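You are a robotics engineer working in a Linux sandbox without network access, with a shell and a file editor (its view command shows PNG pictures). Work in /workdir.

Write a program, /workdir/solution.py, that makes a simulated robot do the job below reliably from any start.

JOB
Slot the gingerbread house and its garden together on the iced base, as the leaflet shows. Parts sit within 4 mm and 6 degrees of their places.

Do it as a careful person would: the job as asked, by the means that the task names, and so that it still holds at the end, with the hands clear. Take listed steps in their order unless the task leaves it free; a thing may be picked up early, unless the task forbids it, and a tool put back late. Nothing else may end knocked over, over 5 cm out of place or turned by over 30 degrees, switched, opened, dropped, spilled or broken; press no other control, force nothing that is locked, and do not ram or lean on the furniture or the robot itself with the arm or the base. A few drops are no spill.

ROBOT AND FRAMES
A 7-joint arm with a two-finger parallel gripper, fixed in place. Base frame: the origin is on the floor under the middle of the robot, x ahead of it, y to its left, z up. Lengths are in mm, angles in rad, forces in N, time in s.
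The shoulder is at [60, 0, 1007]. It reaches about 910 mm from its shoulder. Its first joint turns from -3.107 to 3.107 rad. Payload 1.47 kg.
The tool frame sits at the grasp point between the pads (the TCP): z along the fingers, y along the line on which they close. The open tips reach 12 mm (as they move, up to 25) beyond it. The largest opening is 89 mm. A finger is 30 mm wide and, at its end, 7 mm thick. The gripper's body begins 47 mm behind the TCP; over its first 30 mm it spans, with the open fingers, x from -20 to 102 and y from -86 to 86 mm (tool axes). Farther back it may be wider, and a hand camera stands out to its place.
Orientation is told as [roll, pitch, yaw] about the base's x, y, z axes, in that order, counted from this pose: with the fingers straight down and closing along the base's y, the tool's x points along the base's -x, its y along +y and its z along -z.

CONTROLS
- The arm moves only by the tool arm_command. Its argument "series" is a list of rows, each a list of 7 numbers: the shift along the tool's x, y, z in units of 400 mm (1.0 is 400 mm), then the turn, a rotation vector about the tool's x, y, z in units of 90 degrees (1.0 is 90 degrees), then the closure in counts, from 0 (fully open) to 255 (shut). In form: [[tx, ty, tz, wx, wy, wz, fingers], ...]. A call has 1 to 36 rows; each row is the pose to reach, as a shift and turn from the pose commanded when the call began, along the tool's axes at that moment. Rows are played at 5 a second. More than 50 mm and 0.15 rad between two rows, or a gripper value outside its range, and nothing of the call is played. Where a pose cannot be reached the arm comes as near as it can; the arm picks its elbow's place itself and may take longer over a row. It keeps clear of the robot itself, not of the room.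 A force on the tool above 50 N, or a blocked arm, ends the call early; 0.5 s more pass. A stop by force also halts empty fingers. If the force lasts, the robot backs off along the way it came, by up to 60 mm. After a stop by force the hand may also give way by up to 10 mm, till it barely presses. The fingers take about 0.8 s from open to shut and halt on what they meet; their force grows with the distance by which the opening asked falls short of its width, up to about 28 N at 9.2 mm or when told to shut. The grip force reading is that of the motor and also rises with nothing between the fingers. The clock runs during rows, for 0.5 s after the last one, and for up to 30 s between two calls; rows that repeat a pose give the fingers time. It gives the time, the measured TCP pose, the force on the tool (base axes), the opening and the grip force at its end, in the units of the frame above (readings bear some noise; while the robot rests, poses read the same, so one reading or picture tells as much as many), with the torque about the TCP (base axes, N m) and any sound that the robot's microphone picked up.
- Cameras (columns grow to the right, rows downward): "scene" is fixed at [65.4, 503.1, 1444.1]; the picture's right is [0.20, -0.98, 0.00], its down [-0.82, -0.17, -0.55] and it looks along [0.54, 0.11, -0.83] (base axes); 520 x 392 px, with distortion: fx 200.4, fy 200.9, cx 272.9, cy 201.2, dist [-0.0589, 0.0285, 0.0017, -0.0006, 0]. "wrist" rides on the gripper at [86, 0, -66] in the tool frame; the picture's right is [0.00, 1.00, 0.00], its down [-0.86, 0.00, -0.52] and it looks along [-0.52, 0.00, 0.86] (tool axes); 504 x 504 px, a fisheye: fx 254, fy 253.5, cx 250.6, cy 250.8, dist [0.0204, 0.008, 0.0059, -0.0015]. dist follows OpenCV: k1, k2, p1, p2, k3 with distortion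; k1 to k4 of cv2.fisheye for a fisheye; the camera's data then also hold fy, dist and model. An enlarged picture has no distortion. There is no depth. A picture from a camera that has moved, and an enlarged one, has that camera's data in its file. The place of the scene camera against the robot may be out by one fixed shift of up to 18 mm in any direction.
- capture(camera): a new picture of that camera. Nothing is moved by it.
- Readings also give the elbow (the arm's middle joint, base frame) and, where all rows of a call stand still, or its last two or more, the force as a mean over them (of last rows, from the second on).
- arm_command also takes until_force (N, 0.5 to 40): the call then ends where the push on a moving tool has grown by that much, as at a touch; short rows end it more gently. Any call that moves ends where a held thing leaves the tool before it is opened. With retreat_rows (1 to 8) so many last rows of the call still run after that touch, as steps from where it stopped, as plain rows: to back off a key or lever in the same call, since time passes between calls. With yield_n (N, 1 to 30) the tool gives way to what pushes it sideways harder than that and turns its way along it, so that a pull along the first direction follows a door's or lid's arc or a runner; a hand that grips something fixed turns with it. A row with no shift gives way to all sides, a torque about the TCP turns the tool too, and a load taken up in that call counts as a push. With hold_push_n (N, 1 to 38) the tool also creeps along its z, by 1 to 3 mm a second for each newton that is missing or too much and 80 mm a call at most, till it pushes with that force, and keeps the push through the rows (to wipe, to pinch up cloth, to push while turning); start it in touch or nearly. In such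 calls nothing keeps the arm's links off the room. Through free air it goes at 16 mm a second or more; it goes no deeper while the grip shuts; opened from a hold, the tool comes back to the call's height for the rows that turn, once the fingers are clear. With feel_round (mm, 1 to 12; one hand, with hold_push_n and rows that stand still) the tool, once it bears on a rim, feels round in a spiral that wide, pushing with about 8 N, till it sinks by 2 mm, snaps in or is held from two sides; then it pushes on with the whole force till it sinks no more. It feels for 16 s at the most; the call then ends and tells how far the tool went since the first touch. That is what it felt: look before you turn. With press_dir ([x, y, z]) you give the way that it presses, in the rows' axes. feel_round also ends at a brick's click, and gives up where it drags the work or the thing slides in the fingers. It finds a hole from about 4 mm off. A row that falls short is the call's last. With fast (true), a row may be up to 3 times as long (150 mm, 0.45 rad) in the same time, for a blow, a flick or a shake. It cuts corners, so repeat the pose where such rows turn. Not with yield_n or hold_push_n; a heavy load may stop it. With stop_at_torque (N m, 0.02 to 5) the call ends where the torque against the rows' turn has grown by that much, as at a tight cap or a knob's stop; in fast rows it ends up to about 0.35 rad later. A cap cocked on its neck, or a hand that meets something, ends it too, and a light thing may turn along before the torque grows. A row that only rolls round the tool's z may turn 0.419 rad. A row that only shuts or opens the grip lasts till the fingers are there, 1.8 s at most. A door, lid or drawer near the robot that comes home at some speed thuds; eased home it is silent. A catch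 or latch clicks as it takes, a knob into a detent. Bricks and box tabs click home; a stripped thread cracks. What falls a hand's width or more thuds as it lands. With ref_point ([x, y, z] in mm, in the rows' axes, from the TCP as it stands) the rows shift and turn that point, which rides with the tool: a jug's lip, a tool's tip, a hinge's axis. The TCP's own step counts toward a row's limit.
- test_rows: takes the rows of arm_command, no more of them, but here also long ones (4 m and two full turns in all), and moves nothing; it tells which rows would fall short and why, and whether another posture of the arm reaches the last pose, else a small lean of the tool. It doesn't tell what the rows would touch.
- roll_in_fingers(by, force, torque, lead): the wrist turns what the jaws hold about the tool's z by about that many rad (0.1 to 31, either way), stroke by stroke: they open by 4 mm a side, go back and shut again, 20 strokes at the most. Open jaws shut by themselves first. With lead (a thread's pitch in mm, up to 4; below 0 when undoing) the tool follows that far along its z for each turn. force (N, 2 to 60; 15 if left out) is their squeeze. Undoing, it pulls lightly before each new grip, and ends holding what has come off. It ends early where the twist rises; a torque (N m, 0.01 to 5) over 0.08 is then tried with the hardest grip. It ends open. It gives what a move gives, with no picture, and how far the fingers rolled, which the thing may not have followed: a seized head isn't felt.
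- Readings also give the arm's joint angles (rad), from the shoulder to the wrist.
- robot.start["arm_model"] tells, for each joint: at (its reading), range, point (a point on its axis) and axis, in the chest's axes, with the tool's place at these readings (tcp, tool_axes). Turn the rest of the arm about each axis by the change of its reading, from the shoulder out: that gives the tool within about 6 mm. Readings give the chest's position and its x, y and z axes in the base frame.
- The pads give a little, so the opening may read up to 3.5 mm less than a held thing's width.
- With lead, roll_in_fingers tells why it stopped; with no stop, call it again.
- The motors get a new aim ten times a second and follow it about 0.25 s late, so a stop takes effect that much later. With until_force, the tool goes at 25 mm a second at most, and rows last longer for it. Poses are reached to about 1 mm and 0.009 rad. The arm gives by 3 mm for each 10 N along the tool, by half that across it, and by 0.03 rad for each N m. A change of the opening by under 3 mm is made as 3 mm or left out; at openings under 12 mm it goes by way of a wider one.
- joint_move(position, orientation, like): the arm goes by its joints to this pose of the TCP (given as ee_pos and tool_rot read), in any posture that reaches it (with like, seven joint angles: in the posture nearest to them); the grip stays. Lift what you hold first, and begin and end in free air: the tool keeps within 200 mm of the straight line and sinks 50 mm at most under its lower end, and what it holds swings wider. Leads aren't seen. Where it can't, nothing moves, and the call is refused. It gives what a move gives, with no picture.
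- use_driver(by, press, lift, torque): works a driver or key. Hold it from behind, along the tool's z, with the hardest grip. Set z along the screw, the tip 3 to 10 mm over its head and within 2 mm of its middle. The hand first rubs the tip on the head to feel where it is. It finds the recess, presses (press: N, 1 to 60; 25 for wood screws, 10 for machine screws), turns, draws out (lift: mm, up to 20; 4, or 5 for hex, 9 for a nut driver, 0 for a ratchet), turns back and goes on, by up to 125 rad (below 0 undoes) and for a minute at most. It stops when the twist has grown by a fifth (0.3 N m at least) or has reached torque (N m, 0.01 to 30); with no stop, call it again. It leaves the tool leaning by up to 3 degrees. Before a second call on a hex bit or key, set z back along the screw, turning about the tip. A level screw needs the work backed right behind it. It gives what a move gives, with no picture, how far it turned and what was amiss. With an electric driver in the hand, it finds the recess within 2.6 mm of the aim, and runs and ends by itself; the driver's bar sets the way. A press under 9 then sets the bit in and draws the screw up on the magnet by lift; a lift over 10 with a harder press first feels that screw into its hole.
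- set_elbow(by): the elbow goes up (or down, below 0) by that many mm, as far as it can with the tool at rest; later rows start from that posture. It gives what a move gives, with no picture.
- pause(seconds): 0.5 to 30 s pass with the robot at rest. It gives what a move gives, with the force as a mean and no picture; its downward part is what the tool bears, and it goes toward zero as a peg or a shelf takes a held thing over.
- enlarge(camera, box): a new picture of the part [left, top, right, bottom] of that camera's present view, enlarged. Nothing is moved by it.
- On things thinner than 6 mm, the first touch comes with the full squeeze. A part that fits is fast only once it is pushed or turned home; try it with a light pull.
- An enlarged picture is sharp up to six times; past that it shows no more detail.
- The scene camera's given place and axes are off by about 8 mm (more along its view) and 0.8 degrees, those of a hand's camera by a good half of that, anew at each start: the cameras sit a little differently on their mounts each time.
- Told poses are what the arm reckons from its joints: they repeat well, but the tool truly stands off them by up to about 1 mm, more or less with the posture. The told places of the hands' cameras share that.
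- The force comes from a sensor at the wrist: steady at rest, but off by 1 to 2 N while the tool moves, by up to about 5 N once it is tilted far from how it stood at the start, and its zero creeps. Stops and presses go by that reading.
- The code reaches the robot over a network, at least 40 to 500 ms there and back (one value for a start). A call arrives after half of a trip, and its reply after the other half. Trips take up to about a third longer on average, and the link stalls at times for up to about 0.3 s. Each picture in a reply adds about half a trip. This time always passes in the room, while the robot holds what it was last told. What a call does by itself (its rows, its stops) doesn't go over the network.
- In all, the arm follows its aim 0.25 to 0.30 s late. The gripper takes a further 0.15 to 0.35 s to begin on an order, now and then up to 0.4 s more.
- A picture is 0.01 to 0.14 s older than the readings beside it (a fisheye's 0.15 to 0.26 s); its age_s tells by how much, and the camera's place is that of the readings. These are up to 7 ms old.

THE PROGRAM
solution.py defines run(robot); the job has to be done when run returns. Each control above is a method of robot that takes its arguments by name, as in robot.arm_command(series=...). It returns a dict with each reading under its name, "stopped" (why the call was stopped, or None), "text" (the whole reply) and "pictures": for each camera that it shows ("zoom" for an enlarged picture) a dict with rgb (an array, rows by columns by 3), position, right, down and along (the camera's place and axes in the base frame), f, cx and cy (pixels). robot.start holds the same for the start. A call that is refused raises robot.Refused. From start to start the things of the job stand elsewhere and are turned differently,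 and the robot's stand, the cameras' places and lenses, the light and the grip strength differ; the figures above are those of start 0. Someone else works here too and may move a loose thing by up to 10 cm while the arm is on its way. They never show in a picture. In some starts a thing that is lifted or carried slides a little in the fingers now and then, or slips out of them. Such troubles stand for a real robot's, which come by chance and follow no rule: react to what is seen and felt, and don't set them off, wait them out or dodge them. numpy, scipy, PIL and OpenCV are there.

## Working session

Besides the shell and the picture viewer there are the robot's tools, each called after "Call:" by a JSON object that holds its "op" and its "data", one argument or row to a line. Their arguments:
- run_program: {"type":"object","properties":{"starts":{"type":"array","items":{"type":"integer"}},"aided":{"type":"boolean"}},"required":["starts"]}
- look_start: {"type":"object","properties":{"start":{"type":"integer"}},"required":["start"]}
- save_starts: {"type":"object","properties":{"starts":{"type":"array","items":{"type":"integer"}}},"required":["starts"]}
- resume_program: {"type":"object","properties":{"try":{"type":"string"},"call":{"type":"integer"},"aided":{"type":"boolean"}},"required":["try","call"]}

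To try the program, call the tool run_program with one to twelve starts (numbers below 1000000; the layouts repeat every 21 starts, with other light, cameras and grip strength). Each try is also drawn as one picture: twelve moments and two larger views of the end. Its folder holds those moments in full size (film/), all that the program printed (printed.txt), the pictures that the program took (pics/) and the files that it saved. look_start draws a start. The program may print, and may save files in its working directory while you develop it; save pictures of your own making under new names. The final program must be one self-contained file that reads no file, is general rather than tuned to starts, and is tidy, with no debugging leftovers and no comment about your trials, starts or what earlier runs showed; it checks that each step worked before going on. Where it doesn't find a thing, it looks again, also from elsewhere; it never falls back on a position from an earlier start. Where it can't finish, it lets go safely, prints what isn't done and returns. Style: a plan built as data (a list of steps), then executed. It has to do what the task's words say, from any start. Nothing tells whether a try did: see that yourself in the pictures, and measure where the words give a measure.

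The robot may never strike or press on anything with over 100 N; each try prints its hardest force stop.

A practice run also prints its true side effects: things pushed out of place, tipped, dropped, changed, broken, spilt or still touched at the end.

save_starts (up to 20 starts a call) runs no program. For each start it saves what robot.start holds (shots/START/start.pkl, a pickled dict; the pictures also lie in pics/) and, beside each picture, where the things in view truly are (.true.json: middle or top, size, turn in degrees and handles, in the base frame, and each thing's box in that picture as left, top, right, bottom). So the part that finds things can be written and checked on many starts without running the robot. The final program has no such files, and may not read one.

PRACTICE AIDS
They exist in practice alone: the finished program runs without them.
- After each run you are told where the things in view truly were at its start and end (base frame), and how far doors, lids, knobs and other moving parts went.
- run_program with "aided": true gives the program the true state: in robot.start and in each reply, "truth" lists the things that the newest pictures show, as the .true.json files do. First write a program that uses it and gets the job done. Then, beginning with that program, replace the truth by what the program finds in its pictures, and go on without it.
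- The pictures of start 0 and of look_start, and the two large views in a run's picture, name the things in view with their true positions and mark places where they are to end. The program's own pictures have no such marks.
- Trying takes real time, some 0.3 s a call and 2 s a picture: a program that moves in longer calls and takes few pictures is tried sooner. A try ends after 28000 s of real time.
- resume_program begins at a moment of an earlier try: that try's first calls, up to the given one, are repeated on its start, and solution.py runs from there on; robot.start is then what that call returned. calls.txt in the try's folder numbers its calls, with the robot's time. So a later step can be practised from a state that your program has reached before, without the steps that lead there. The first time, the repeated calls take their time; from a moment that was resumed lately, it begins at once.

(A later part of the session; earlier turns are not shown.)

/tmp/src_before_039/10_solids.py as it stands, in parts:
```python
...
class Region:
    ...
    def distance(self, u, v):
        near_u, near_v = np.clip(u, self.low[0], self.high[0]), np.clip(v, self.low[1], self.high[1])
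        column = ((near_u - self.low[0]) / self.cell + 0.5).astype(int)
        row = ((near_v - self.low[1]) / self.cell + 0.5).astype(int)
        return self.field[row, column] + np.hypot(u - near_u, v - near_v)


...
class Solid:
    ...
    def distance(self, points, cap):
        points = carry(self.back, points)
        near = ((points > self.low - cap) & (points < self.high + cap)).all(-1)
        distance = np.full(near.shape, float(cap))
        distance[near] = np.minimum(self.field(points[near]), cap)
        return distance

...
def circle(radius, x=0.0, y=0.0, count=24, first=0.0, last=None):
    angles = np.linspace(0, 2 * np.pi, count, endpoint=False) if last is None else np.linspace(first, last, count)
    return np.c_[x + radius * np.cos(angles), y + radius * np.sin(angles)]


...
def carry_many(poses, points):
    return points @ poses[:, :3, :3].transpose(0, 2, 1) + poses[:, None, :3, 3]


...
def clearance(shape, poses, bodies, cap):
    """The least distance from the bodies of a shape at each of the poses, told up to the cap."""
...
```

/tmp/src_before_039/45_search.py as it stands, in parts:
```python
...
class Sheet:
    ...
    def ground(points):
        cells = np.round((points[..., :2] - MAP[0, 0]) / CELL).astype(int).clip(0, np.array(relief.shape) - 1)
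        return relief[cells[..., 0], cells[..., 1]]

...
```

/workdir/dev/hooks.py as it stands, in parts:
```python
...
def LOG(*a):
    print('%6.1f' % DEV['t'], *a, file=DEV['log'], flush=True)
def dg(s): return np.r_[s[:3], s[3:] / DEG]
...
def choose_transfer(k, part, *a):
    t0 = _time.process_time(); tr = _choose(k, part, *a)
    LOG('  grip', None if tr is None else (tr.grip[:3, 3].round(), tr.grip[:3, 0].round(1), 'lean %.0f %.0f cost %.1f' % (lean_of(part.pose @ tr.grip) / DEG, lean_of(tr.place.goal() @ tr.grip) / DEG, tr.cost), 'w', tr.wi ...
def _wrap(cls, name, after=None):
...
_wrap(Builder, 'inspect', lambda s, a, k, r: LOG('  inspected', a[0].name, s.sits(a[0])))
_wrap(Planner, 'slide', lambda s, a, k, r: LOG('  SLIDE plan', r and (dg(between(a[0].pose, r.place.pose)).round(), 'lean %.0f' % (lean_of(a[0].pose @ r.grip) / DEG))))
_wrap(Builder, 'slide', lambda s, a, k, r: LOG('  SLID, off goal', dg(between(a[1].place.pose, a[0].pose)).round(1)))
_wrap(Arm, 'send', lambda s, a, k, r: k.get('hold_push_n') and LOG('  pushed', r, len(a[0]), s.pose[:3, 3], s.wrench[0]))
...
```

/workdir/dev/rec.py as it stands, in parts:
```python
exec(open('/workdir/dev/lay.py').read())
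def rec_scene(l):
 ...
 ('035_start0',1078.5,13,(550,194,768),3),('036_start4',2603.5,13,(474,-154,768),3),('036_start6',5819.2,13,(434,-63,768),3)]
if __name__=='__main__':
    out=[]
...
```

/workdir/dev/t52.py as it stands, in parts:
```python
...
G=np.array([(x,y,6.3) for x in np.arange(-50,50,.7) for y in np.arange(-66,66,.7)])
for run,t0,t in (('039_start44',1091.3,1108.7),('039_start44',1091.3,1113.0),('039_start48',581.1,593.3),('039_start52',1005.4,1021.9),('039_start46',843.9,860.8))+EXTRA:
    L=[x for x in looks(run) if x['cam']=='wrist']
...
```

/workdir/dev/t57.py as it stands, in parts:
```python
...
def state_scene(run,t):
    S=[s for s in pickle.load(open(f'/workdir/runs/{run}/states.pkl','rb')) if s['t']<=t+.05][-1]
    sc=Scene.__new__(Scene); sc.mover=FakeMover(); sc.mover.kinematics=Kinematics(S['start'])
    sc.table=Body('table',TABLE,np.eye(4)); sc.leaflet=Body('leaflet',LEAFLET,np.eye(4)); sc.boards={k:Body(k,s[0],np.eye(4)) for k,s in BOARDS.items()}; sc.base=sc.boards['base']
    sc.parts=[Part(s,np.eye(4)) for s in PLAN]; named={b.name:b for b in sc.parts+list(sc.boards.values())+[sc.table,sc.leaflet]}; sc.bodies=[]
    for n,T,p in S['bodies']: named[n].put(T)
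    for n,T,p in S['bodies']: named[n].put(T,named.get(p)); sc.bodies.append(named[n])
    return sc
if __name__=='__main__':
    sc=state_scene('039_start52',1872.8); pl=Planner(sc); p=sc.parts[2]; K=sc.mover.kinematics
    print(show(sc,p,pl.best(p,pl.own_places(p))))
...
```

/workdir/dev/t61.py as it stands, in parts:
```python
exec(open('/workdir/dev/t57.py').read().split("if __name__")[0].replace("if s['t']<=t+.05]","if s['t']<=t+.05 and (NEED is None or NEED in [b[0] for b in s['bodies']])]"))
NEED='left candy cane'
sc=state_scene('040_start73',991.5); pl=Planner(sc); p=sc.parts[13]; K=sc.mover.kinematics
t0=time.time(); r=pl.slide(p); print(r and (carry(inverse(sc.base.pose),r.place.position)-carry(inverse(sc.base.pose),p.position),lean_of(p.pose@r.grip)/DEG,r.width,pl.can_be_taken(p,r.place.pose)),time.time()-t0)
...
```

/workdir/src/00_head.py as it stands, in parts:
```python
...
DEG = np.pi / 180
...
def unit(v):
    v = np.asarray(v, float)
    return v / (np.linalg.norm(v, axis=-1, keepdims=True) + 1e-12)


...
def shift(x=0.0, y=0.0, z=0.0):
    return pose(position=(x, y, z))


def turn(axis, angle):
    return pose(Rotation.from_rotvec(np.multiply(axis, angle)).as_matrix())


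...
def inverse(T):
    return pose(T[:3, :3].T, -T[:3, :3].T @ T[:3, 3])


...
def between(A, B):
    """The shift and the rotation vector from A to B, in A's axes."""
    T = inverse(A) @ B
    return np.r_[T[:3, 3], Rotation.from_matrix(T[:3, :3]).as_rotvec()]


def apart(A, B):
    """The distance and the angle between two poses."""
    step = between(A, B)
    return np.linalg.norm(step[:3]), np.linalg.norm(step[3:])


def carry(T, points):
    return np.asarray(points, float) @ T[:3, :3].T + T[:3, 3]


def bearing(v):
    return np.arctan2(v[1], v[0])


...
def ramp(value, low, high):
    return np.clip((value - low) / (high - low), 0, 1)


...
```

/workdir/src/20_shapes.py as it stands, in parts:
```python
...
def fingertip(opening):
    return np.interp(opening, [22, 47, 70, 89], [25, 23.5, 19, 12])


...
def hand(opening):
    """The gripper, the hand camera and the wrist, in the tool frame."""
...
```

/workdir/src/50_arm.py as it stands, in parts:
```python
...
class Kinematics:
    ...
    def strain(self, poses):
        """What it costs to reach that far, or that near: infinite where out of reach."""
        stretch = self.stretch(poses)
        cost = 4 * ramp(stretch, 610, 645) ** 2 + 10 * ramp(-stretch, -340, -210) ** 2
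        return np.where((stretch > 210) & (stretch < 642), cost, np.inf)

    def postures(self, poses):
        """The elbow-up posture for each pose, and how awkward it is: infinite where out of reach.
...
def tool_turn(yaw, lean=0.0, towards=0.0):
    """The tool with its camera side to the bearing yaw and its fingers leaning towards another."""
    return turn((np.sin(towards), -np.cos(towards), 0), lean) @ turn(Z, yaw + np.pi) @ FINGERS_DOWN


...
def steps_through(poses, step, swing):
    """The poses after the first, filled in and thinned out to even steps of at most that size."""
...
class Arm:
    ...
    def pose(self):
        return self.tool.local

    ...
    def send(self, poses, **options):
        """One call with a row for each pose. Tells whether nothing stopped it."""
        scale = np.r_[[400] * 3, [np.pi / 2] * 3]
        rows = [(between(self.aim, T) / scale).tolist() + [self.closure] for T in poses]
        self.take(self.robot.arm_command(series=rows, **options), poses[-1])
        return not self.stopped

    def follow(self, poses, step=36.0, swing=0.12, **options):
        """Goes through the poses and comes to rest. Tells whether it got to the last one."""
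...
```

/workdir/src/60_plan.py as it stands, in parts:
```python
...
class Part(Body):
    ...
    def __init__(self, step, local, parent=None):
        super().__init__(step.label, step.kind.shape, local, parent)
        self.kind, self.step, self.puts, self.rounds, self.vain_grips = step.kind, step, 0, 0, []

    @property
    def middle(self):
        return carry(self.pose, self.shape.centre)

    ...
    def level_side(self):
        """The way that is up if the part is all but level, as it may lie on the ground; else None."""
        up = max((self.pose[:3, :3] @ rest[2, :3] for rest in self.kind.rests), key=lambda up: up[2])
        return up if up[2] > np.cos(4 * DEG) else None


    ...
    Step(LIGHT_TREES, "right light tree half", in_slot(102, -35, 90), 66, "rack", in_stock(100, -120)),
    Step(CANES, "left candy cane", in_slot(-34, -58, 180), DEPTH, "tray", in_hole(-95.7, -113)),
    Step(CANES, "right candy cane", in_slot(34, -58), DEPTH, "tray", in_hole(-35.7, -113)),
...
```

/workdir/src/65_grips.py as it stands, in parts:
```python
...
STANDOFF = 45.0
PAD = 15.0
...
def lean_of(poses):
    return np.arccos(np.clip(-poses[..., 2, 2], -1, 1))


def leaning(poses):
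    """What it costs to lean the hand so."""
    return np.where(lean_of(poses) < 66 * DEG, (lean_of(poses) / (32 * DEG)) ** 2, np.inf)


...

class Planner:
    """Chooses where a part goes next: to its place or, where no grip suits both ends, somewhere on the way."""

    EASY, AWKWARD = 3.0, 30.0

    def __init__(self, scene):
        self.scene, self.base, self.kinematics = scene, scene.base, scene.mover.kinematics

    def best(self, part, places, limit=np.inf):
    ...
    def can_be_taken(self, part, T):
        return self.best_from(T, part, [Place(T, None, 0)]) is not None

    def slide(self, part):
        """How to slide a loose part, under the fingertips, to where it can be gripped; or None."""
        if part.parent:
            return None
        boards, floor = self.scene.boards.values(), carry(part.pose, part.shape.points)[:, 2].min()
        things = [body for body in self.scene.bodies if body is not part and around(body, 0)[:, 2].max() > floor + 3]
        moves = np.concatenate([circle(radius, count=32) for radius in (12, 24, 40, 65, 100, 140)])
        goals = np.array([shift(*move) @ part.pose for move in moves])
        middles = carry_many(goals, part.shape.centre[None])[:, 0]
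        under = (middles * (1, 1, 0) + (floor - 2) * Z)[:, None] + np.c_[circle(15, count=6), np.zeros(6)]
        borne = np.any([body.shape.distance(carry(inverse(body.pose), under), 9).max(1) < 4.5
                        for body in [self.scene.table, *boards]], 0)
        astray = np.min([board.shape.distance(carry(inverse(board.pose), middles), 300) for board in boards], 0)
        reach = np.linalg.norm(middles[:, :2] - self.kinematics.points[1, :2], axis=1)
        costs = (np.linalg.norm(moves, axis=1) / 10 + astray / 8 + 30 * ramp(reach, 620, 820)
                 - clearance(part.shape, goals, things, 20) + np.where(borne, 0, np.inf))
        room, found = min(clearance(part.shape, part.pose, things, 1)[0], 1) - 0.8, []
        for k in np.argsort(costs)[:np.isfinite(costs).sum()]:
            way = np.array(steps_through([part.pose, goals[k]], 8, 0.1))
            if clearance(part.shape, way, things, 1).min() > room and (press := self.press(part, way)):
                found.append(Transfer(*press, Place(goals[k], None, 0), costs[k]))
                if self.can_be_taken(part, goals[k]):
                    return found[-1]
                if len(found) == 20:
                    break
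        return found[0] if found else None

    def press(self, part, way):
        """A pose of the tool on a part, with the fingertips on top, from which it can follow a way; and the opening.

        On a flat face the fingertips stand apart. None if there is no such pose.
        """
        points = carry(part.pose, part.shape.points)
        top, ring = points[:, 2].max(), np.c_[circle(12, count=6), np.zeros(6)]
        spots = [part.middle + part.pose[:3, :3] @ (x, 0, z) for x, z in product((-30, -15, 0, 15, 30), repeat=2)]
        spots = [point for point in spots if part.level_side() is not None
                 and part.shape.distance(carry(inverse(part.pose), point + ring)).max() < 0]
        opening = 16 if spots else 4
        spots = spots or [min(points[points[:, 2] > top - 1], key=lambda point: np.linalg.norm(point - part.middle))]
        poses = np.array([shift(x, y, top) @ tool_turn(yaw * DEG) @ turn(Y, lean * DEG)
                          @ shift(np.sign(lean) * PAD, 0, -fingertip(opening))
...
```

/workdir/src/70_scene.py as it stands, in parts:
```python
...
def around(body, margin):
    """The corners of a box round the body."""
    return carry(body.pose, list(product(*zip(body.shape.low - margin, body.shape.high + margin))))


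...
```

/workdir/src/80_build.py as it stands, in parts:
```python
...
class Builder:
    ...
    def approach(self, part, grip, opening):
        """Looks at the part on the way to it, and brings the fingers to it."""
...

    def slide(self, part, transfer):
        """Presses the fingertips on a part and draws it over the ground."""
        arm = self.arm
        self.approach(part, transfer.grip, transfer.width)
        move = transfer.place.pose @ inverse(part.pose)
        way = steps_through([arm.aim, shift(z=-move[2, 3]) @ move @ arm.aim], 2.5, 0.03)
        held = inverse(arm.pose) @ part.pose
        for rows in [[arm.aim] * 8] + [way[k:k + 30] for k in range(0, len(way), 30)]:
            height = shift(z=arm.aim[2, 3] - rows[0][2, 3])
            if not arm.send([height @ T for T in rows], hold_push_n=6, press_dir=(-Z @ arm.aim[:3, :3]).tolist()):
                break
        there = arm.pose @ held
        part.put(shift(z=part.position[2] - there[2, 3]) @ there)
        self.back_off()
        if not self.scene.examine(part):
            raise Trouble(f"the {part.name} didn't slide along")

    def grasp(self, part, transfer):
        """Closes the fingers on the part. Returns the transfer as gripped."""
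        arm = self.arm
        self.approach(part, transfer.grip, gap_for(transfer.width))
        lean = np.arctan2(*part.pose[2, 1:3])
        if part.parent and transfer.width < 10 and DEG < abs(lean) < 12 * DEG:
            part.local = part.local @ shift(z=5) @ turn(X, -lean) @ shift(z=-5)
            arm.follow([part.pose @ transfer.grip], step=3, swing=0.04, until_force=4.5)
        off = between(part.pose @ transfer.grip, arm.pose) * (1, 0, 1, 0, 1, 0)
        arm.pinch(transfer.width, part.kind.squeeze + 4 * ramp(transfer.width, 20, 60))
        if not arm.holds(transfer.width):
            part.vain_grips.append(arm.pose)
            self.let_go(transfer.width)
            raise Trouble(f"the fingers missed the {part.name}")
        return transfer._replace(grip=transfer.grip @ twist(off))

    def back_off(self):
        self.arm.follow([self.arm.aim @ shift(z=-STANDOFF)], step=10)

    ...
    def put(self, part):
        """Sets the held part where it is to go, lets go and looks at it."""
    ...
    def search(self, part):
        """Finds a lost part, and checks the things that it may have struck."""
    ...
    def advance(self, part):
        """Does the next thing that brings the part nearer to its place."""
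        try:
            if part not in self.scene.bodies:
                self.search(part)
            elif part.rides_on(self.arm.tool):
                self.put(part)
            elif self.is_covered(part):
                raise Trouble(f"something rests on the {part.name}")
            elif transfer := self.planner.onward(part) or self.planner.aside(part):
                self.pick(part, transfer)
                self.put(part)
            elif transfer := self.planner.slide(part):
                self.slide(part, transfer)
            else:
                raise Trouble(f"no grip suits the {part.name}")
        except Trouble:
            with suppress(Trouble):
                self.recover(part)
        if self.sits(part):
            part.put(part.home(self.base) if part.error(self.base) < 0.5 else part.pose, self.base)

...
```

```bash
cd /workdir; cat src/10_solids.py | sed -n 95,184p; cat src/00_head.py | sed -n 1,119p
```

```text
    loops = [counterclockwise(outline)] + [counterclockwise(hole)[::-1] for hole in holes]
    rings = [np.array([np.c_[loop, np.full(len(loop), z)] for z in (bottom, top)]) for loop in loops]
    edges = joined(loft_edges(ring, colour, spacing, (-Z, Z)) for ring in rings)
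    if rims_only:
        edges = Edges(*(column[edges.right[:, 2] > 0.9] for column in edges))
        edges = edges._replace(left=0.01 * edges.left - Z)
    return Solid(colour, edges, field, frame, [*loops[0].min(0), bottom], [*loops[0].max(0), top])


def lathe(colour, profile, frame=np.eye(4), sides=24, spacing=2.0):
    """The solid swept by a profile of (radius, height), listed from the bottom up."""
    region = Region(mirrored(profile))
    rings = np.array([np.c_[circle(r, count=sides), np.full(sides, z)] for r, z in profile])
    return Solid(colour, loft_edges(rings, colour, spacing),
                 lambda p: region.distance(np.hypot(p[..., 0], p[..., 1]), p[..., 2]),
                 frame, rings.min((0, 1)), rings.max((0, 1)))


def circle(radius, x=0.0, y=0.0, count=24, first=0.0, last=None):
    angles = np.linspace(0, 2 * np.pi, count, endpoint=False) if last is None else np.linspace(first, last, count)
    return np.c_[x + radius * np.cos(angles), y + radius * np.sin(angles)]


def rectangle(length, width, x=0.0, y=0.0, corner=0.0):
    return np.concatenate([
        circle(corner, x + sx * (length / 2 - corner), y + sy * (width / 2 - corner),
               5 if corner else 1, k * np.pi / 2, (k + 1) * np.pi / 2)
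        for k, (sx, sy) in enumerate([(1, 1), (-1, 1), (-1, -1), (1, -1)])])


def mirrored(half):
    """The whole outline from its right half, listed from the bottom up."""
    half = np.array(half, float)
    return np.r_[half, half[half[:, 0] > 0][::-1] * (-1, 1)]


class Shape:
    """A union of solids.

    gloss: how much its edges count even where their colour is off
    clarity: the share of its outline that pictures bring out
    """

    def __init__(self, *solids, gloss=0.0, clarity=1.0):
        self.solids, self.gloss, self.clarity = solids, gloss, clarity
        self.low = np.min([solid.corners.min(0) for solid in solids], 0)
        self.high = np.max([solid.corners.max(0) for solid in solids], 0)
        self.centre, self.radius = (self.low + self.high) / 2, np.linalg.norm(self.high - self.low) / 2
        edges = joined(solid.edges for solid in solids)
        on_skin = np.abs(self.distance(edges.points)) < 0.7
        self.edges = Edges(*(field[on_skin] for field in edges))
        _, sparse = np.unique(np.round(self.edges.points / 3), axis=0, return_index=True)
        self.points = self.edges.points[sparse]

    def distance(self, points, cap=3.0):
        """The signed distance of the points, told up to the cap."""
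        near = ((points > self.low - cap) & (points < self.high + cap)).all(-1)
        distance = np.full(near.shape, float(cap))
        if near.any():
            distance[near] = np.min([solid.distance(points[near], cap) for solid in self.solids], 0)
        return distance


def carry_many(poses, points):
    return points @ poses[:, :3, :3].transpose(0, 2, 1) + poses[:, None, :3, 3]


def stood(shape, T):
    """The pose of a shape, turned as T, with its middle over the origin and its lowest point at z = 0."""
    points = carry(T, shape.edges.points)
    return shift(*-carry(T, shape.centre)[:2], -points[:, 2].min()) @ T


def clearance(shape, poses, bodies, cap):
    """The least distance from the bodies of a shape at each of the poses, told up to the cap."""
    poses = np.reshape(poses, (-1, 4, 4))
    least = np.full(len(poses), float(cap))
    for body in bodies:
        there = inverse(body.pose) @ poses
        back = np.linalg.inv(there)
        near = least > -1
        for one, other, placed in ((shape, body.shape, there), (body.shape, shape, back)):
            corners = carry_many(placed, np.array(list(product(*zip(one.low, one.high)))))
            near &= ((corners.min(1) < other.high + cap) & (corners.max(1) > other.low - cap)).all(1)
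        for one, other, placed in ((shape, body.shape, there), (body.shape, shape, back)):
            if near.any():
                least[near] = np.minimum(least[near], other.distance(carry_many(placed[near], one.points), cap).min(1))
    return least


"""Builds the gingerbread house and its garden on the iced base, in the leaflet's order.

Every thing is known by its shape. It is found by its colours, and its pose is then measured by
fitting its outline to the pictures. Lengths are in mm, angles in rad, poses are 4 x 4 matrices.
"""

from collections import namedtuple
from contextlib import suppress
from functools import lru_cache
from itertools import product

import cv2
import numpy as np
from scipy.ndimage import (gaussian_filter, gaussian_filter1d, grey_opening, maximum_filter, minimum_filter,
                           uniform_filter, uniform_filter1d)
from scipy.spatial.transform import Rotation
from scipy.special import expit

X, Y, Z = np.eye(3)
DEG = np.pi / 180


# ---------------------------------------------------------------------------------------------
# Poses
# ---------------------------------------------------------------------------------------------

def unit(v):
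    v = np.asarray(v, float)
    return v / (np.linalg.norm(v, axis=-1, keepdims=True) + 1e-12)


def pose(rotation=np.eye(3), position=(0, 0, 0)):
    T = np.eye(4)
    T[:3, :3], T[:3, 3] = rotation, position
    return T


def shift(x=0.0, y=0.0, z=0.0):
    return pose(position=(x, y, z))


def turn(axis, angle):
    return pose(Rotation.from_rotvec(np.multiply(axis, angle)).as_matrix())


def spot(x, y, z=0.0, yaw=0.0):
    return shift(x, y, z) @ turn(Z, yaw)


def inverse(T):
    return pose(T[:3, :3].T, -T[:3, :3].T @ T[:3, 3])


def twist(step):
    """The pose given by a shift and a rotation vector."""
    return pose(Rotation.from_rotvec(step[3:]).as_matrix(), step[:3])


def between(A, B):
    """The shift and the rotation vector from A to B, in A's axes."""
    T = inverse(A) @ B
    return np.r_[T[:3, 3], Rotation.from_matrix(T[:3, :3]).as_rotvec()]


def apart(A, B):
    """The distance and the angle between two poses."""
    step = between(A, B)
    return np.linalg.norm(step[:3]), np.linalg.norm(step[3:])


def carry(T, points):
    return np.asarray(points, float) @ T[:3, :3].T + T[:3, 3]


def bearing(v):
    return np.arctan2(v[1], v[0])


def wrap(angle):
    return (angle + np.pi) % (2 * np.pi) - np.pi


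def ramp(value, low, high):
    return np.clip((value - low) / (high - low), 0, 1)


class Frame:
    """A pose that rides on another one."""

    def __init__(self, local, parent=None):
        self.local, self.parent = local, parent

    @property
    def pose(self):
        return self.local if self.parent is None else self.parent.pose @ self.local

    @property
    def position(self):
        return self.pose[:3, 3]

    def put(self, T, parent=None):
        self.local, self.parent = (T if parent is None else inverse(parent.pose) @ T), parent

    def rides_on(self, frame):
        return self is frame or (self.parent is not None and self.parent.rides_on(frame))


class Body(Frame):
    """A thing of known shape."""

    def __init__(self, name, shape, local, parent=None):
        super().__init__(local, parent)
        self.name, self.shape = name, shape

    def as_seen(self, points):
        """Where points of the shape are on the thing itself."""
        return points
```

```bash
cd /workdir; cat src/75_insert.py; cat dev/ed.py
```

```text
# ---------------------------------------------------------------------------------------------
# Setting a part in by sight and touch
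# ---------------------------------------------------------------------------------------------

class Guess:
    """The odds of where an opening truly is, counted from where it is seen to be."""

    CELL = 0.1
    GRID = np.stack(np.meshgrid(*[np.arange(-50, 51) * CELL] * 2, indexing="ij"), -1)

    def __init__(self, window, across, doubt):
        """The sight is surer across the pads than along them."""
        self.window = window
        distance = np.hypot(self.GRID @ across / 0.7, self.GRID @ (across[1], -across[0]) / 1.1) / doubt
        self.odds, self.hints = (1 + distance ** 2 / 4) ** -3, 1.0

    def best(self):
        chance = uniform_filter(self.odds * (0.15 + self.hints), 2 * np.round(self.window / self.CELL) + 1, mode="constant")
        chance = gaussian_filter(chance, 0.3 / self.CELL, mode="constant")
        return self.GRID[np.unravel_index(chance.argmax(), chance.shape)]

    def rule_out(self, offset, widening, far_end, push):
        """Takes in that the part met something at the offset.

        far_end holds the log odds that its +x end did, and push is the sideways force on it.
        """
        miss = offset - self.GRID
        along, across = np.moveaxis(expit((self.window + widening - np.abs(miss)) / 0.15), -1, 0)
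        self.odds *= 0.05 + 0.5 * (1 - across) + across * (1 - along) * expit(far_end * np.sign(miss[..., 0]))
        self.odds /= self.odds.sum()
        self.hints *= np.minimum(1, 2 * expit(-2 * ramp(np.linalg.norm(push), 0.6, 1.6) * (miss @ unit(push))))


class Insertion:
    """Brings the held part over a place, lines it up by sight and lowers it by touch.

    Levels are heights over the place. The last rim that the part has to pass is sharp, so there it
    goes down step by step: at rest the wrist feels a touch too light to turn the part in the fingers.
    By then the part has sunk by about the give.
    """

    TOUCH, PRESS, STEP, GIVE = 1.3, 3.0, 1.2, 0.9

    def __init__(self, scene, part):
        self.scene, self.arm, self.part, self.hold = scene, scene.mover.arm, part, part.parent
        self.place, self.doubt = self.hold.place, 1 if self.hold.origin.parent else 1.5
        self.interlocks = self.place.entry > 2 * DEPTH
        self.rim = DEPTH if self.interlocks else self.place.entry

    def over(self, level, offset=(0, 0)):
        """The tool's pose that has the part at that level and offset."""
        return self.place.goal(offset, level) @ inverse(self.part.pose) @ self.arm.pose

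    def error(self):
        return between(self.place.pose, self.part.pose @ inverse(self.place.stance))

    def level(self):
        return self.error()[2]

    def check_grip(self):
        if not self.arm.holds(self.hold.width):
            raise Trouble(f"the {self.part.name} slipped out")

    def look(self, wary=False):
        """Measures the part and the base. Tells whether the part seems to have slid in the fingers."""
        self.check_grip()
        before = self.hold.local
        if not self.scene.measure_held(self.part, self.place, wary):
            raise Trouble("the base isn't where it was")
        slip = between(before, self.hold.local)
        return abs(slip[2]) > 2.5 or abs(slip[4]) > 3 * DEG

    def line_up(self, level, offset):
        for _ in range(3):
            if np.linalg.norm(self.error()[3:]) > 0.3 * DEG:
                self.arm.settle(self.over(level, offset), self.place.pose[:3, 2])

    def lower(self, level, offset, step):
        way = [self.over(self.level() - 1, offset), self.over(level, offset)]
        return self.arm.follow(way, step=step, until_force=self.PRESS)

    def lift(self, level):
        self.arm.follow([shift(*(level - self.level()) * self.place.pose[:3, 2]) @ self.arm.pose], step=2.5)

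    def load(self, rest):
        """The force and the torque on the tool since it read so, in the place's axes."""
        return (self.arm.wrench - rest) @ self.place.pose[:3, :3]

    def feel_down(self, top, bottom, offset):
        """Steps down till the part bears on something. Tells whether it does."""
        rest = self.arm.wrench
        return any(not self.arm.send([self.over(level, offset)] * 3) or self.load(rest)[0, 2] > self.TOUCH
                   for level in np.arange(top, bottom, -self.STEP))

    def probe(self, offset):
        """Lowers the part at the offset till it meets something. Returns the load then."""
        rest = self.arm.wrench
        if self.level() > self.rim + 9:
            if self.interlocks and self.level() > self.place.entry:
                self.line_up(self.place.entry + 5, offset)
            if not self.lower(self.rim + 5, offset, 1.8):
                return self.load(rest)
            self.look()
        self.line_up(self.rim + 4.5, offset)
        rest = self.arm.wrench
        if not self.feel_down(self.rim + 2 * self.STEP, self.rim - 4, offset):
            self.lower(-2.5, offset, 0.9)
        return self.load(rest)

    def sound(self, top):
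        """Touches the base beside the opening, till sight and touch agree on how far the part reaches down.

        Tells whether they differed.
        """
        beside = (0, 8)
        for attempt in range(3):
            self.lift(top)
            self.arm.follow([self.over(top, beside)], step=2.5, swing=0.03)
            self.feel_down(top - self.STEP, self.rim - 12, beside)
            self.check_grip()
            early, top = self.level() - self.rim + self.GIVE, self.rim + 8
            if abs(early) < 2:
                self.lift(self.rim + 4.5)
                return attempt > 0
            self.hold.let_out(early)
            self.lift(top)
            self.look(wary=True)
        return True

    def far_end(self, force, torque):
        """The log odds that the foot of the part was met at its +x end, and not at the other."""
        points, goal = carry(self.place.stance, self.part.shape.points), self.place.pose
        half = points[points[:, 2] < 1, 0].max() * (self.rim == DEPTH)
        x, _, z = carry(inverse(goal), self.arm.pose[:3, 3]) - self.error()[:3]
        spot_x = x + (-z * force[0] - torque[1]) / max(force[2], self.TOUCH)
        return np.clip(2 * half * spot_x / 30 ** 2, -2.5, 2.5)

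    def first_guess(self):
        return Guess(self.place.window, unit(self.hold.pose[:3, 1] @ self.place.pose[:3, :2]), self.doubt)

    def may_let_go(self, attempt):
        """Tells whether the part is in, or at least so far between its fellows that it can't fall.

        With each touch it may creep up in the fingers, so later it has to go deeper.
        """
        early = self.level() - self.rim
        if self.interlocks and attempt > 4:
            return early < 3
        return early < (14 if not self.rim else -4.8 if attempt < 3 else -7.2)

    def run(self):
        """Tells whether the part went in."""
        entry, in_slot = self.place.entry, self.place.entry == DEPTH
        self.scene.mover.travel(self.over(entry + 18))
        if self.place.parent is None:
            self.lower(0.8, (0, 0), 1.2)
            return True
        if self.look(wary=True) and in_slot:
            self.sound(self.rim + 14)
        elif apart(self.arm.pose, self.over(entry + 14))[0] > 6:
            self.arm.follow([self.over(entry + 16)], step=4)
        guess = self.first_guess()
        for attempt in range(6 if self.hold.lay_level else 14):
            force, torque = self.probe(guess.best())
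            self.check_grip()
            if self.may_let_go(attempt):
                return True
            early = self.level() - self.rim + self.GIVE
            guess.rule_out(self.error()[:2], 1.2 * (early > 15), self.far_end(force, torque), force[:2])
            if self.interlocks and 2.5 < early < 14:
                self.hold.let_out(early)
                guess = self.first_guess()
            elif in_slot and (abs(early) > 2 or attempt % 5 == 1) and self.sound(self.level() + DEPTH + 3):
                guess = self.first_guess()
            self.lift(max(self.level(), self.rim) + 4.5)
            if self.look(wary=attempt % 2 or self.hold.felt) and in_slot:
                self.sound(self.rim + 9)
        return False


def sub(f,a,b,n=1):
    f='/workdir/src/'+f; s=open(f).read(); assert s.count(a)>=1,(f,a); assert n!=1 or s.count(a)==1,(f,a,s.count(a)); open(f,'w').write(s.replace(a,b))
```

```bash
cd /workdir; python3 - <<'E'
import sys; sys.path.insert(0,'/workdir/dev'); from ed import sub
s=open('src/65_grips.py').read()
i=s.index('    def slide(self, part):')
s=s[:i]+'''    def slide(self, part):
        """How to slide a loose part to where it can be gripped; or None. To push it is surer than to draw it."""
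        if part.parent:
            return None
        boards, floor = self.scene.boards.values(), carry(part.pose, part.shape.points)[:, 2].min()
        things = [body for body in self.scene.bodies if body is not part and around(body, 0)[:, 2].max() > floor + 3]
        moves = np.concatenate([circle(radius, count=32) for radius in (12, 24, 40, 65, 100, 140)])
        goals = np.array([shift(*move) @ part.pose for move in moves])
        middles = carry_many(goals, part.shape.centre[None])[:, 0]
        under = (middles * (1, 1, 0) + (floor - 2) * Z)[:, None] + np.c_[circle(15, count=6), np.zeros(6)]
        borne = np.any([body.shape.distance(carry(inverse(body.pose), under), 9).max(1) < 4.5
                        for body in [self.scene.table, *boards]], 0)
        astray = np.min([board.shape.distance(carry(inverse(board.pose), middles), 300) for board in boards], 0)
        reach = np.linalg.norm(middles[:, :2] - self.kinematics.points[1, :2], axis=1)
        costs = (np.linalg.norm(moves, axis=1) / 10 + astray / 8 + 30 * ramp(reach, 620, 820)
                 - clearance(part.shape, goals, things, 20) + np.where(borne, 0, np.inf))[:, None] + (0, 8)
        for vain in part.vain_slides:
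            costs += 20 * ramp(unit(moves) @ unit(vain.move[:2]), 0.7, 1)[:, None] + (0, 20 * vain.presses)
        room, found = min(clearance(part.shape, part.pose, things, 1)[0], 1) - 0.8, []
        for k, presses in (divmod(k, 2) for k in np.argsort(costs, None)[:np.isfinite(costs).sum()]):
            way, move = np.array(steps_through([part.pose, goals[k]], 8, 0.1)), np.r_[moves[k], 0]
            if clearance(part.shape, way, things, 1).min() > room:
                slides = presses_on(part, move) if presses else pushes_on(part, move)
                if slide := self.handiest(part, slides):
                    found.append(slide)
                    if self.can_be_taken(part, goals[k]):
                        return slide
                    if len(found) == 30:
                        break
        return found[0] if found else None

    def handiest(self, part, slides):
        """The handiest of these slides that leaves room for the hand all the way, or None."""
        if not slides:
            return None
        poses, move = part.pose @ [slide.grip for slide in slides], slides[0].move
        costs = leaning(poses) + np.linalg.norm(poses[:, :2, 3] - part.middle[:2], axis=1) / 30
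        costs += self.kinematics.strain(np.array([shift(z=25) @ poses, shift(*move) @ poses])).max(0)
        others = [body for body in self.scene.bodies if body is not part]
        for k in np.argsort(costs)[:min(200, np.isfinite(costs).sum())]:
            ends = [poses[k] @ shift(z=-STANDOFF), poses[k], shift(*move) @ poses[k]]
            path = shift(z=2.5) @ np.array(steps_through(ends, 8, 0.1))
            if all(clearance(hand(slides[k].opening)[1], T, others, 4)[0] > 3.5 for T in path[::-1]):
                if self.kinematics.postures(ends)[1].max() < 6:
                    return slides[k]
        return None


'''
s=s.replace('''class Planner:''','''# A slide: the tool's pose on the part, the fingers' opening, the move, and whether the fingers press on top.
Slide = namedtuple("Slide", "grip opening move presses")


def fingertips_at(points, yaws, opening):
    """The tool's poses, upright or leaning, with the fingers' lowest edge at each of the points."""
    return np.array([shift(*point) @ tool_turn(yaw) @ turn(Y, lean * DEG)
                     @ shift(np.sign(lean) * PAD, 0, -fingertip(opening))
                     for point, yaw, lean in product(points, yaws, (0, 20, -20, 40, -40))])


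def pushes_on(part, move):
    """The slides with the fingertips behind a part, just over the ground."""
    points, ahead, opening = carry(part.pose, part.shape.points), unit(move), 4
    along, across = np.array([ahead, np.cross(Z, ahead)]) @ (points - part.middle).T
    tail = np.r_[part.middle[:2], points[:, 2].min() + 1.8] + ahead * along[np.abs(across) < PAD].min()
    poses = fingertips_at([tail - gap * ahead for gap in range(4, 37, 4)], bearing(ahead) + np.arange(4) * 90 * DEG, opening)
    gaps = clearance(hand(opening)[1], poses, [part], 8)
    clear = clearance(hand(opening)[1], poses @ shift(z=-12), [part], 3) > 2
    return [Slide(inverse(part.pose) @ T, opening, move + gap * ahead, False)
            for T, gap in zip(poses[clear], gaps[clear]) if 2.5 < gap < 7]


def presses_on(part, move):
    """The slides with the fingertips on top of a part. On a flat face they stand apart."""
    points, ring = carry(part.pose, part.shape.points), np.c_[circle(12, count=6), np.zeros(6)]
    top = points[:, 2].max()
    spots = [part.middle + part.pose[:3, :3] @ (x, 0, z) for x, z in product((-30, -15, 0, 15, 30), repeat=2)]
    spots = [point for point in spots if part.level_side() is not None
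             and part.shape.distance(carry(inverse(part.pose), point + ring)).max() < 0]
    opening = 16 if spots else 4
    spots = spots or [min(points[points[:, 2] > top - 1], key=lambda point: np.linalg.norm(point - part.middle))]
    poses = fingertips_at([(x, y, top) for x, y, _ in spots], np.arange(0, 360, 15) * DEG, opening)
    return [Slide(grip, opening, move, True) for grip in inverse(part.pose) @ poses]


class Planner:''')
open('src/65_grips.py','w').write(s)
s=open('src/80_build.py').read()
i=s.index('    def slide(self, part, transfer):'); j=s.index('    def grasp(self')
s=s[:i]+'''    def slide(self, part, slide):
        """Pushes a part over the ground, or draws it along under the fingertips, and finds it again."""
        arm = self.arm
        self.approach(part, slide.grip, slide.opening)
        before, start, end = part.middle, arm.pose, shift(*slide.move) @ arm.aim
        if slide.presses:
            way = steps_through([arm.aim, end], 2.5, 0.03)
            for rows in [[arm.aim] * 8] + [way[k:k + 30] for k in range(0, len(way), 30)]:
                height = shift(z=arm.aim[2, 3] - rows[0][2, 3])
                if not arm.send([height @ T for T in rows], hold_push_n=5, press_dir=(-Z @ arm.aim[:3, :3]).tolist()):
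                    break
        else:
            arm.follow([end], step=3, until_force=4)
        part.put(shift(*(arm.pose - start)[:2, 3]) @ part.pose)
        arm.follow([shift(*unit(slide.move) * (0 if slide.presses else -4)) @ arm.aim])
        self.back_off()
        self.search(part)
        part.vain_slides = part.vain_slides + [slide] if np.linalg.norm(part.middle - before) < 7 else []

'''+s[j:]
s=s.replace('''            elif transfer := self.planner.slide(part):
                self.slide(part, transfer)''','''            elif slide := self.planner.slide(part):
                self.slide(part, slide)''')
open('src/80_build.py','w').write(s)
sub('60_plan.py','''        self.kind, self.step, self.puts, self.rounds, self.vain_grips = step.kind, step, 0, 0, []
''','''        self.kind, self.step, self.puts, self.rounds = step.kind, step, 0, 0
        self.vain_grips, self.vain_slides = [], []
''')
h=open('dev/hooks.py').read()
h=h.replace("r and (dg(between(a[0].pose, r.place.pose)).round(), 'lean %.0f' % (lean_of(a[0].pose @ r.grip) / DEG))","r and ((r.move @ a[0].pose[:3, :3]).round(), 'presses' if r.presses else 'pushes', 'lean %.0f' % (lean_of(a[0].pose @ r.grip) / DEG))")
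h=h.replace("LOG('  SLID, off goal', dg(between(a[1].place.pose, a[0].pose)).round(1))","LOG('  SLID', a[0].middle.round(), 'vain', len(a[0].vain_slides))")
open('dev/hooks.py','w').write(h)
E
./build.sh; cat > dev/t62.py <<'E'
exec(open('/workdir/dev/t57.py').read().split("if __name__")[0].replace("if s['t']<=t+.05]","if s['t']<=t+.05 and (NEED is None or NEED in [b[0] for b in s['bodies']])]"))
for run,t,k,NEED in (('043_start16',311,1,None),('040_start73',991.5,13,'left candy cane'),('039_start46',473.9,3,None),('039_start52',476.2,4,None)):
    sc=state_scene(run,t); pl=Planner(sc); p=sc.parts[k]
    for _ in range(3):
        t0=time.time(); r=pl.slide(p)
        print(run,r and ((r.move@p.pose[:3,:3]).round(),r.presses,r.opening,'lean %.0f'%(lean_of(p.pose@r.grip)/DEG),r.grip[:3,1].round(1),r.grip[:3,3].round(),pl.can_be_taken(p,shift(*r.move)@p.pose)),'%.1fs'%(time.time()-t0))
        if r: p.vain_slides.append(r)
E
head -c 600 dev/rec.py; python3 dev/t62.py
```

```text
exec(open('/workdir/dev/lay.py').read())
def rec_scene(l):
    B=lbodies(l); sc=Scene.__new__(Scene); sc.table=B['table']; sc.boards={k:B[k] for k in ('base','rack','tray')}; sc.base=B['base']
    sc.mover=FakeMover(); sc.mover.kinematics=Kinematics(pickle.load(open('/workdir/runs/040_start69/states.pkl','rb'))[0]['start'])
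    sc.parts=[Part(s,B[s.label].pose if s.label in B else np.eye(4)) for s in PLAN]
    sc.bodies=[b for b in B.values() if b.name not in [s.label for s in PLAN]]+[p for p in sc.parts if p.name in B]
    return sc
def rec_case(run,t,k,point,n=3):
    L=[l for l in looks(run043_start16 (array([139.,   0., -19.]), True, 16, 'lean 20', array([-1., -0.,  0.]), array([  0., -32.,  37.]), True) 6.7s
043_start16 (array([ 24.,   0., -32.]), True, 16, 'lean 20', array([-1., -0.,  0.]), array([  0., -32.,  37.]), False) 10.9s
043_start16 (array([ -3.,  -0., -24.]), True, 16, 'lean 20', array([-1., -0.,  0.]), array([  0., -32.,  37.]), False) 11.0s
040_start73 (array([ 0., -8., 13.]), False, 4, 'lean 0', array([-0. , -0.8, -0.5]), array([22., 22., -3.]), False) 56.3s
040_start73 (array([-0., 23., -5.]), True, 4, 'lean 0', array([-0., -0., -1.]), array([47., -2., 47.]), True) 42.9s
040_start73 (array([ 1., 23., 33.]), True, 4, 'lean 0', array([-0., -0., -1.]), array([47., -2., 47.]), True) 57.7s
039_start46 (array([-43.,  -0.,  -4.]), False, 4, 'lean 0', array([1. , 0. , 0.1]), array([ 72., -24.,  60.]), True) 8.2s
039_start46 (array([-42.,  -0., -50.]), True, 16, 'lean 0', array([ 0.3, -0. , -0.9]), array([  0., -28.,  54.]), True) 7.1s
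039_start46 (array([-43.,  -0.,  -4.]), False, 4, 'lean 0', array([1. , 0. , 0.1]), array([ 72., -24.,  60.]), True) 6.5s
039_start52 (array([ 17.,   0., -17.]), True, 16, 'lean 0', array([ 0.7,  0. , -0.7]), array([-0., 28., 54.]), False) 13.2s
039_start52 (array([-54.,  -0., -37.]), True, 16, 'lean 20', array([ 0.9,  0. , -0.3]), array([-2., 32., 49.]), True) 14.2s
039_start52 (array([  0.,  -0., -12.]), True, 16, 'lean 0', array([ 0.7,  0. , -0.7]), array([-0., 28., 54.]), False) 14.3s
```

```bash
cd /workdir; cat > dev/t63.py <<'E'
exec(open('/workdir/dev/t57.py').read().split("if __name__")[0])
sc=state_scene('043_start16',311); pl=Planner(sc); p=sc.parts[1]; rack=sc.boards['rack']; K=pl.kinematics
move=p.pose[:3,:3]@(138.6,0,-19.6); move[2]=0
S=pushes_on(p,move); print(len(S))
for s in S:
    T=p.pose@s.grip; ends=[T@shift(z=-45),T,shift(*s.move)@T]; path=shift(z=2.5)@np.array(steps_through(ends,8,.1))
    print(s.grip[:3,1].round(1),s.grip[:3,2].round(1),K.postures(ends)[1].round(1),{b.name:round(c,1) for b in sc.bodies if b is not p and (c:=clearance(hand(4)[1],path,[b],4).min())<3.5})
E
python3 dev/t63.py
```

```text
42
[-0.1 -0.  -1. ] [-0.3  0.9  0. ] [2.5 inf 0. ] {'rack': np.float64(2.9), 'back gable': np.float64(-7.0), 'front gable': np.float64(-17.7)}
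[0.1 0.  1. ] [-0.3  0.9  0. ] [2.5 inf 0. ] {'rack': np.float64(2.9), 'back gable': np.float64(-6.8), 'front gable': np.float64(-17.7)}
[-0.1 -0.  -1. ] [-0.3  0.9  0. ] [3.1 inf 0. ] {'rack': np.float64(2.9), 'back gable': np.float64(-6.4), 'front gable': np.float64(-17.6)}
[-0.1 -0.  -1. ] [ 0.6  0.8 -0.1] [inf inf inf] {'rack': np.float64(2.9), 'back gable': np.float64(-0.2), 'front gable': np.float64(-21.8)}
[-0.1 -0.  -1. ] [-0.6  0.8  0.1] [0.2 0.2 1.2] {'rack': np.float64(2.9), 'back gable': np.float64(-7.4), 'front gable': np.float64(-15.2)}
[0.1 0.  1. ] [-0.3  0.9  0. ] [3.1 inf 0. ] {'rack': np.float64(2.9), 'back gable': np.float64(-6.4), 'front gable': np.float64(-17.6)}
[0.1 0.  1. ] [-0.6  0.8  0.1] [0.2 0.3 1.3] {'rack': np.float64(2.9), 'back gable': np.float64(-7.4), 'front gable': np.float64(-15.2)}
[0.1 0.  1. ] [ 0.6  0.8 -0.1] [inf inf inf] {'rack': np.float64(2.9), 'back gable': np.float64(-0.2), 'front gable': np.float64(-21.8)}
[-0.1 -0.  -1. ] [ 0.6  0.8 -0.1] [inf inf inf] {'rack': np.float64(2.9), 'back gable': np.float64(1.2), 'front gable': np.float64(-20.6)}
[-0.1 -0.  -1. ] [-0.6  0.8  0.1] [0.1 0.2 1.2] {'rack': np.float64(2.9), 'back gable': np.float64(-7.2), 'front gable': np.float64(-16.6)}
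[ 1.   0.  -0.1] [-0.  1. -0.] [inf inf  0.] {'rack': np.float64(2.9)}
[ 1.   0.  -0.1] [0.  0.9 0.3] [inf inf  0.] {'rack': np.float64(2.9), 'front gable': np.float64(-2.9)}
[ 1.   0.  -0.1] [-0.   0.9 -0.3] [inf inf inf] {'rack': np.float64(2.9), 'front gable': np.float64(-11.5)}
[ 1.   0.  -0.1] [0.1 0.8 0.6] [1.6 inf 0. ] {'rack': np.float64(2.9), 'front gable': np.float64(0.1), 'left light tree half': np.float64(2.1)}
[ 1.   0.  -0.1] [-0.1  0.8 -0.6] [inf inf inf] {'rack': np.float64(2.9), 'back gable': np.float64(-29.3), 'front gable': np.float64(-23.8)}
[0.1 0.  1. ] [-0.6  0.8  0.1] [0.2 0.2 1.3] {'rack': np.float64(2.9), 'back gable': np.float64(-7.2), 'front gable': np.float64(-16.6)}
[0.1 0.  1. ] [ 0.6  0.8 -0.1] [inf inf inf] {'rack': np.float64(2.9), 'back gable': np.float64(1.3), 'front gable': np.float64(-20.6)}
[-1.  -0.   0.1] [-0.  1. -0.] [inf inf  0.] {'rack': np.float64(2.9)}
[-1.  -0.   0.1] [-0.   0.9 -0.3] [inf inf inf] {'rack': np.float64(2.9), 'front gable': np.float64(-11.5)}
[-1.  -0.   0.1] [0.  0.9 0.3] [inf inf  0.] {'rack': np.float64(2.9), 'front gable': np.float64(-2.9)}
[-1.  -0.   0.1] [-0.1  0.8 -0.6] [inf inf inf] {'rack': np.float64(2.9), 'back gable': np.float64(-29.3), 'front gable': np.float64(-23.8)}
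[-1.  -0.   0.1] [0.1 0.8 0.6] [1.6 inf 0.2] {'rack': np.float64(2.9), 'front gable': np.float64(0.1), 'right dark tree half': np.float64(1.4), 'left light tree half': np.float64(2.1), 'right fence': np.float64(-1.6)}
[ 1.   0.  -0.1] [-0.  1. -0.] [inf inf  0.] {'rack': np.float64(2.9)}
[ 1.   0.  -0.1] [0.  0.9 0.3] [inf inf  0.] {'rack': np.float64(2.9), 'front gable': np.float64(-2.9)}
[ 1.   0.  -0.1] [-0.   0.9 -0.3] [inf inf inf] {'rack': np.float64(2.9), 'front gable': np.float64(-11.5)}
[ 1.   0.  -0.1] [0.1 0.8 0.6] [2.2 inf 0. ] {'rack': np.float64(2.9), 'front gable': np.float64(-0.4), 'left light tree half': np.float64(1.5)}
[ 1.   0.  -0.1] [-0.1  0.8 -0.6] [inf inf inf] {'rack': np.float64(2.9), 'back gable': np.float64(-28.2), 'front gable': np.float64(-23.8)}
[-1.  -0.   0.1] [-0.  1. -0.] [inf inf  0.] {'rack': np.float64(2.9)}
[-1.  -0.   0.1] [-0.   0.9 -0.3] [inf inf inf] {'rack': np.float64(2.9), 'front gable': np.float64(-11.5)}
[-1.  -0.   0.1] [0.  0.9 0.3] [inf inf  0.] {'rack': np.float64(2.9), 'front gable': np.float64(-2.9)}
[-1.  -0.   0.1] [-0.1  0.8 -0.6] [inf inf inf] {'rack': np.float64(2.9), 'back gable': np.float64(-28.2), 'front gable': np.float64(-23.8)}
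[-1.  -0.   0.1] [0.1 0.8 0.6] [2.2 inf 0.1] {'rack': np.float64(2.9), 'front gable': np.float64(-0.4), 'right dark tree half': np.float64(1.4), 'left light tree half': np.float64(1.5), 'right fence': np.float64(-1.6)}
[-0.1 -0.  -1. ] [-0.  1. -0.] [inf inf  0.] {'rack': np.float64(2.9), 'back gable': np.float64(-6.4), 'front gable': np.float64(-17.2)}
[-0.1 -0.  -1. ] [ 0.3  0.9 -0. ] [inf inf inf] {'rack': np.float64(2.9), 'back gable': np.float64(-4.7), 'front gable': np.float64(-17.6)}
[ 1.   0.  -0.1] [-0.  1. -0.] [inf inf  0.] {'rack': np.float64(2.9)}
[0.1 0.  1. ] [-0.  1. -0.] [inf inf  0.] {'rack': np.float64(2.9), 'back gable': np.float64(-6.4), 'front gable': np.float64(-17.2)}
[0.1 0.  1. ] [ 0.3  0.9 -0. ] [inf inf inf] {'rack': np.float64(2.9), 'back gable': np.float64(-4.7), 'front gable': np.float64(-17.6)}
[-1.  -0.   0.1] [-0.  1. -0.] [inf inf  0.] {'rack': np.float64(2.9)}
[-0.1 -0.  -1. ] [ 0.3  0.9 -0. ] [inf inf inf] {'rack': np.float64(2.9), 'back gable': np.float64(-3.9), 'front gable': np.float64(-17.7)}
[0.1 0.  1. ] [ 0.3  0.9 -0. ] [inf inf inf] {'rack': np.float64(2.9), 'back gable': np.float64(-3.9), 'front gable': np.float64(-17.7)}
[-0.1 -0.  -1. ] [ 0.3  0.9 -0. ] [inf inf inf] {'rack': np.float64(2.9), 'back gable': np.float64(-3.0), 'front gable': np.float64(-17.7)}
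[0.1 0.  1. ] [ 0.3  0.9 -0. ] [inf inf inf] {'rack': np.float64(2.9), 'back gable': np.float64(-3.0), 'front gable': np.float64(-17.7)}
```

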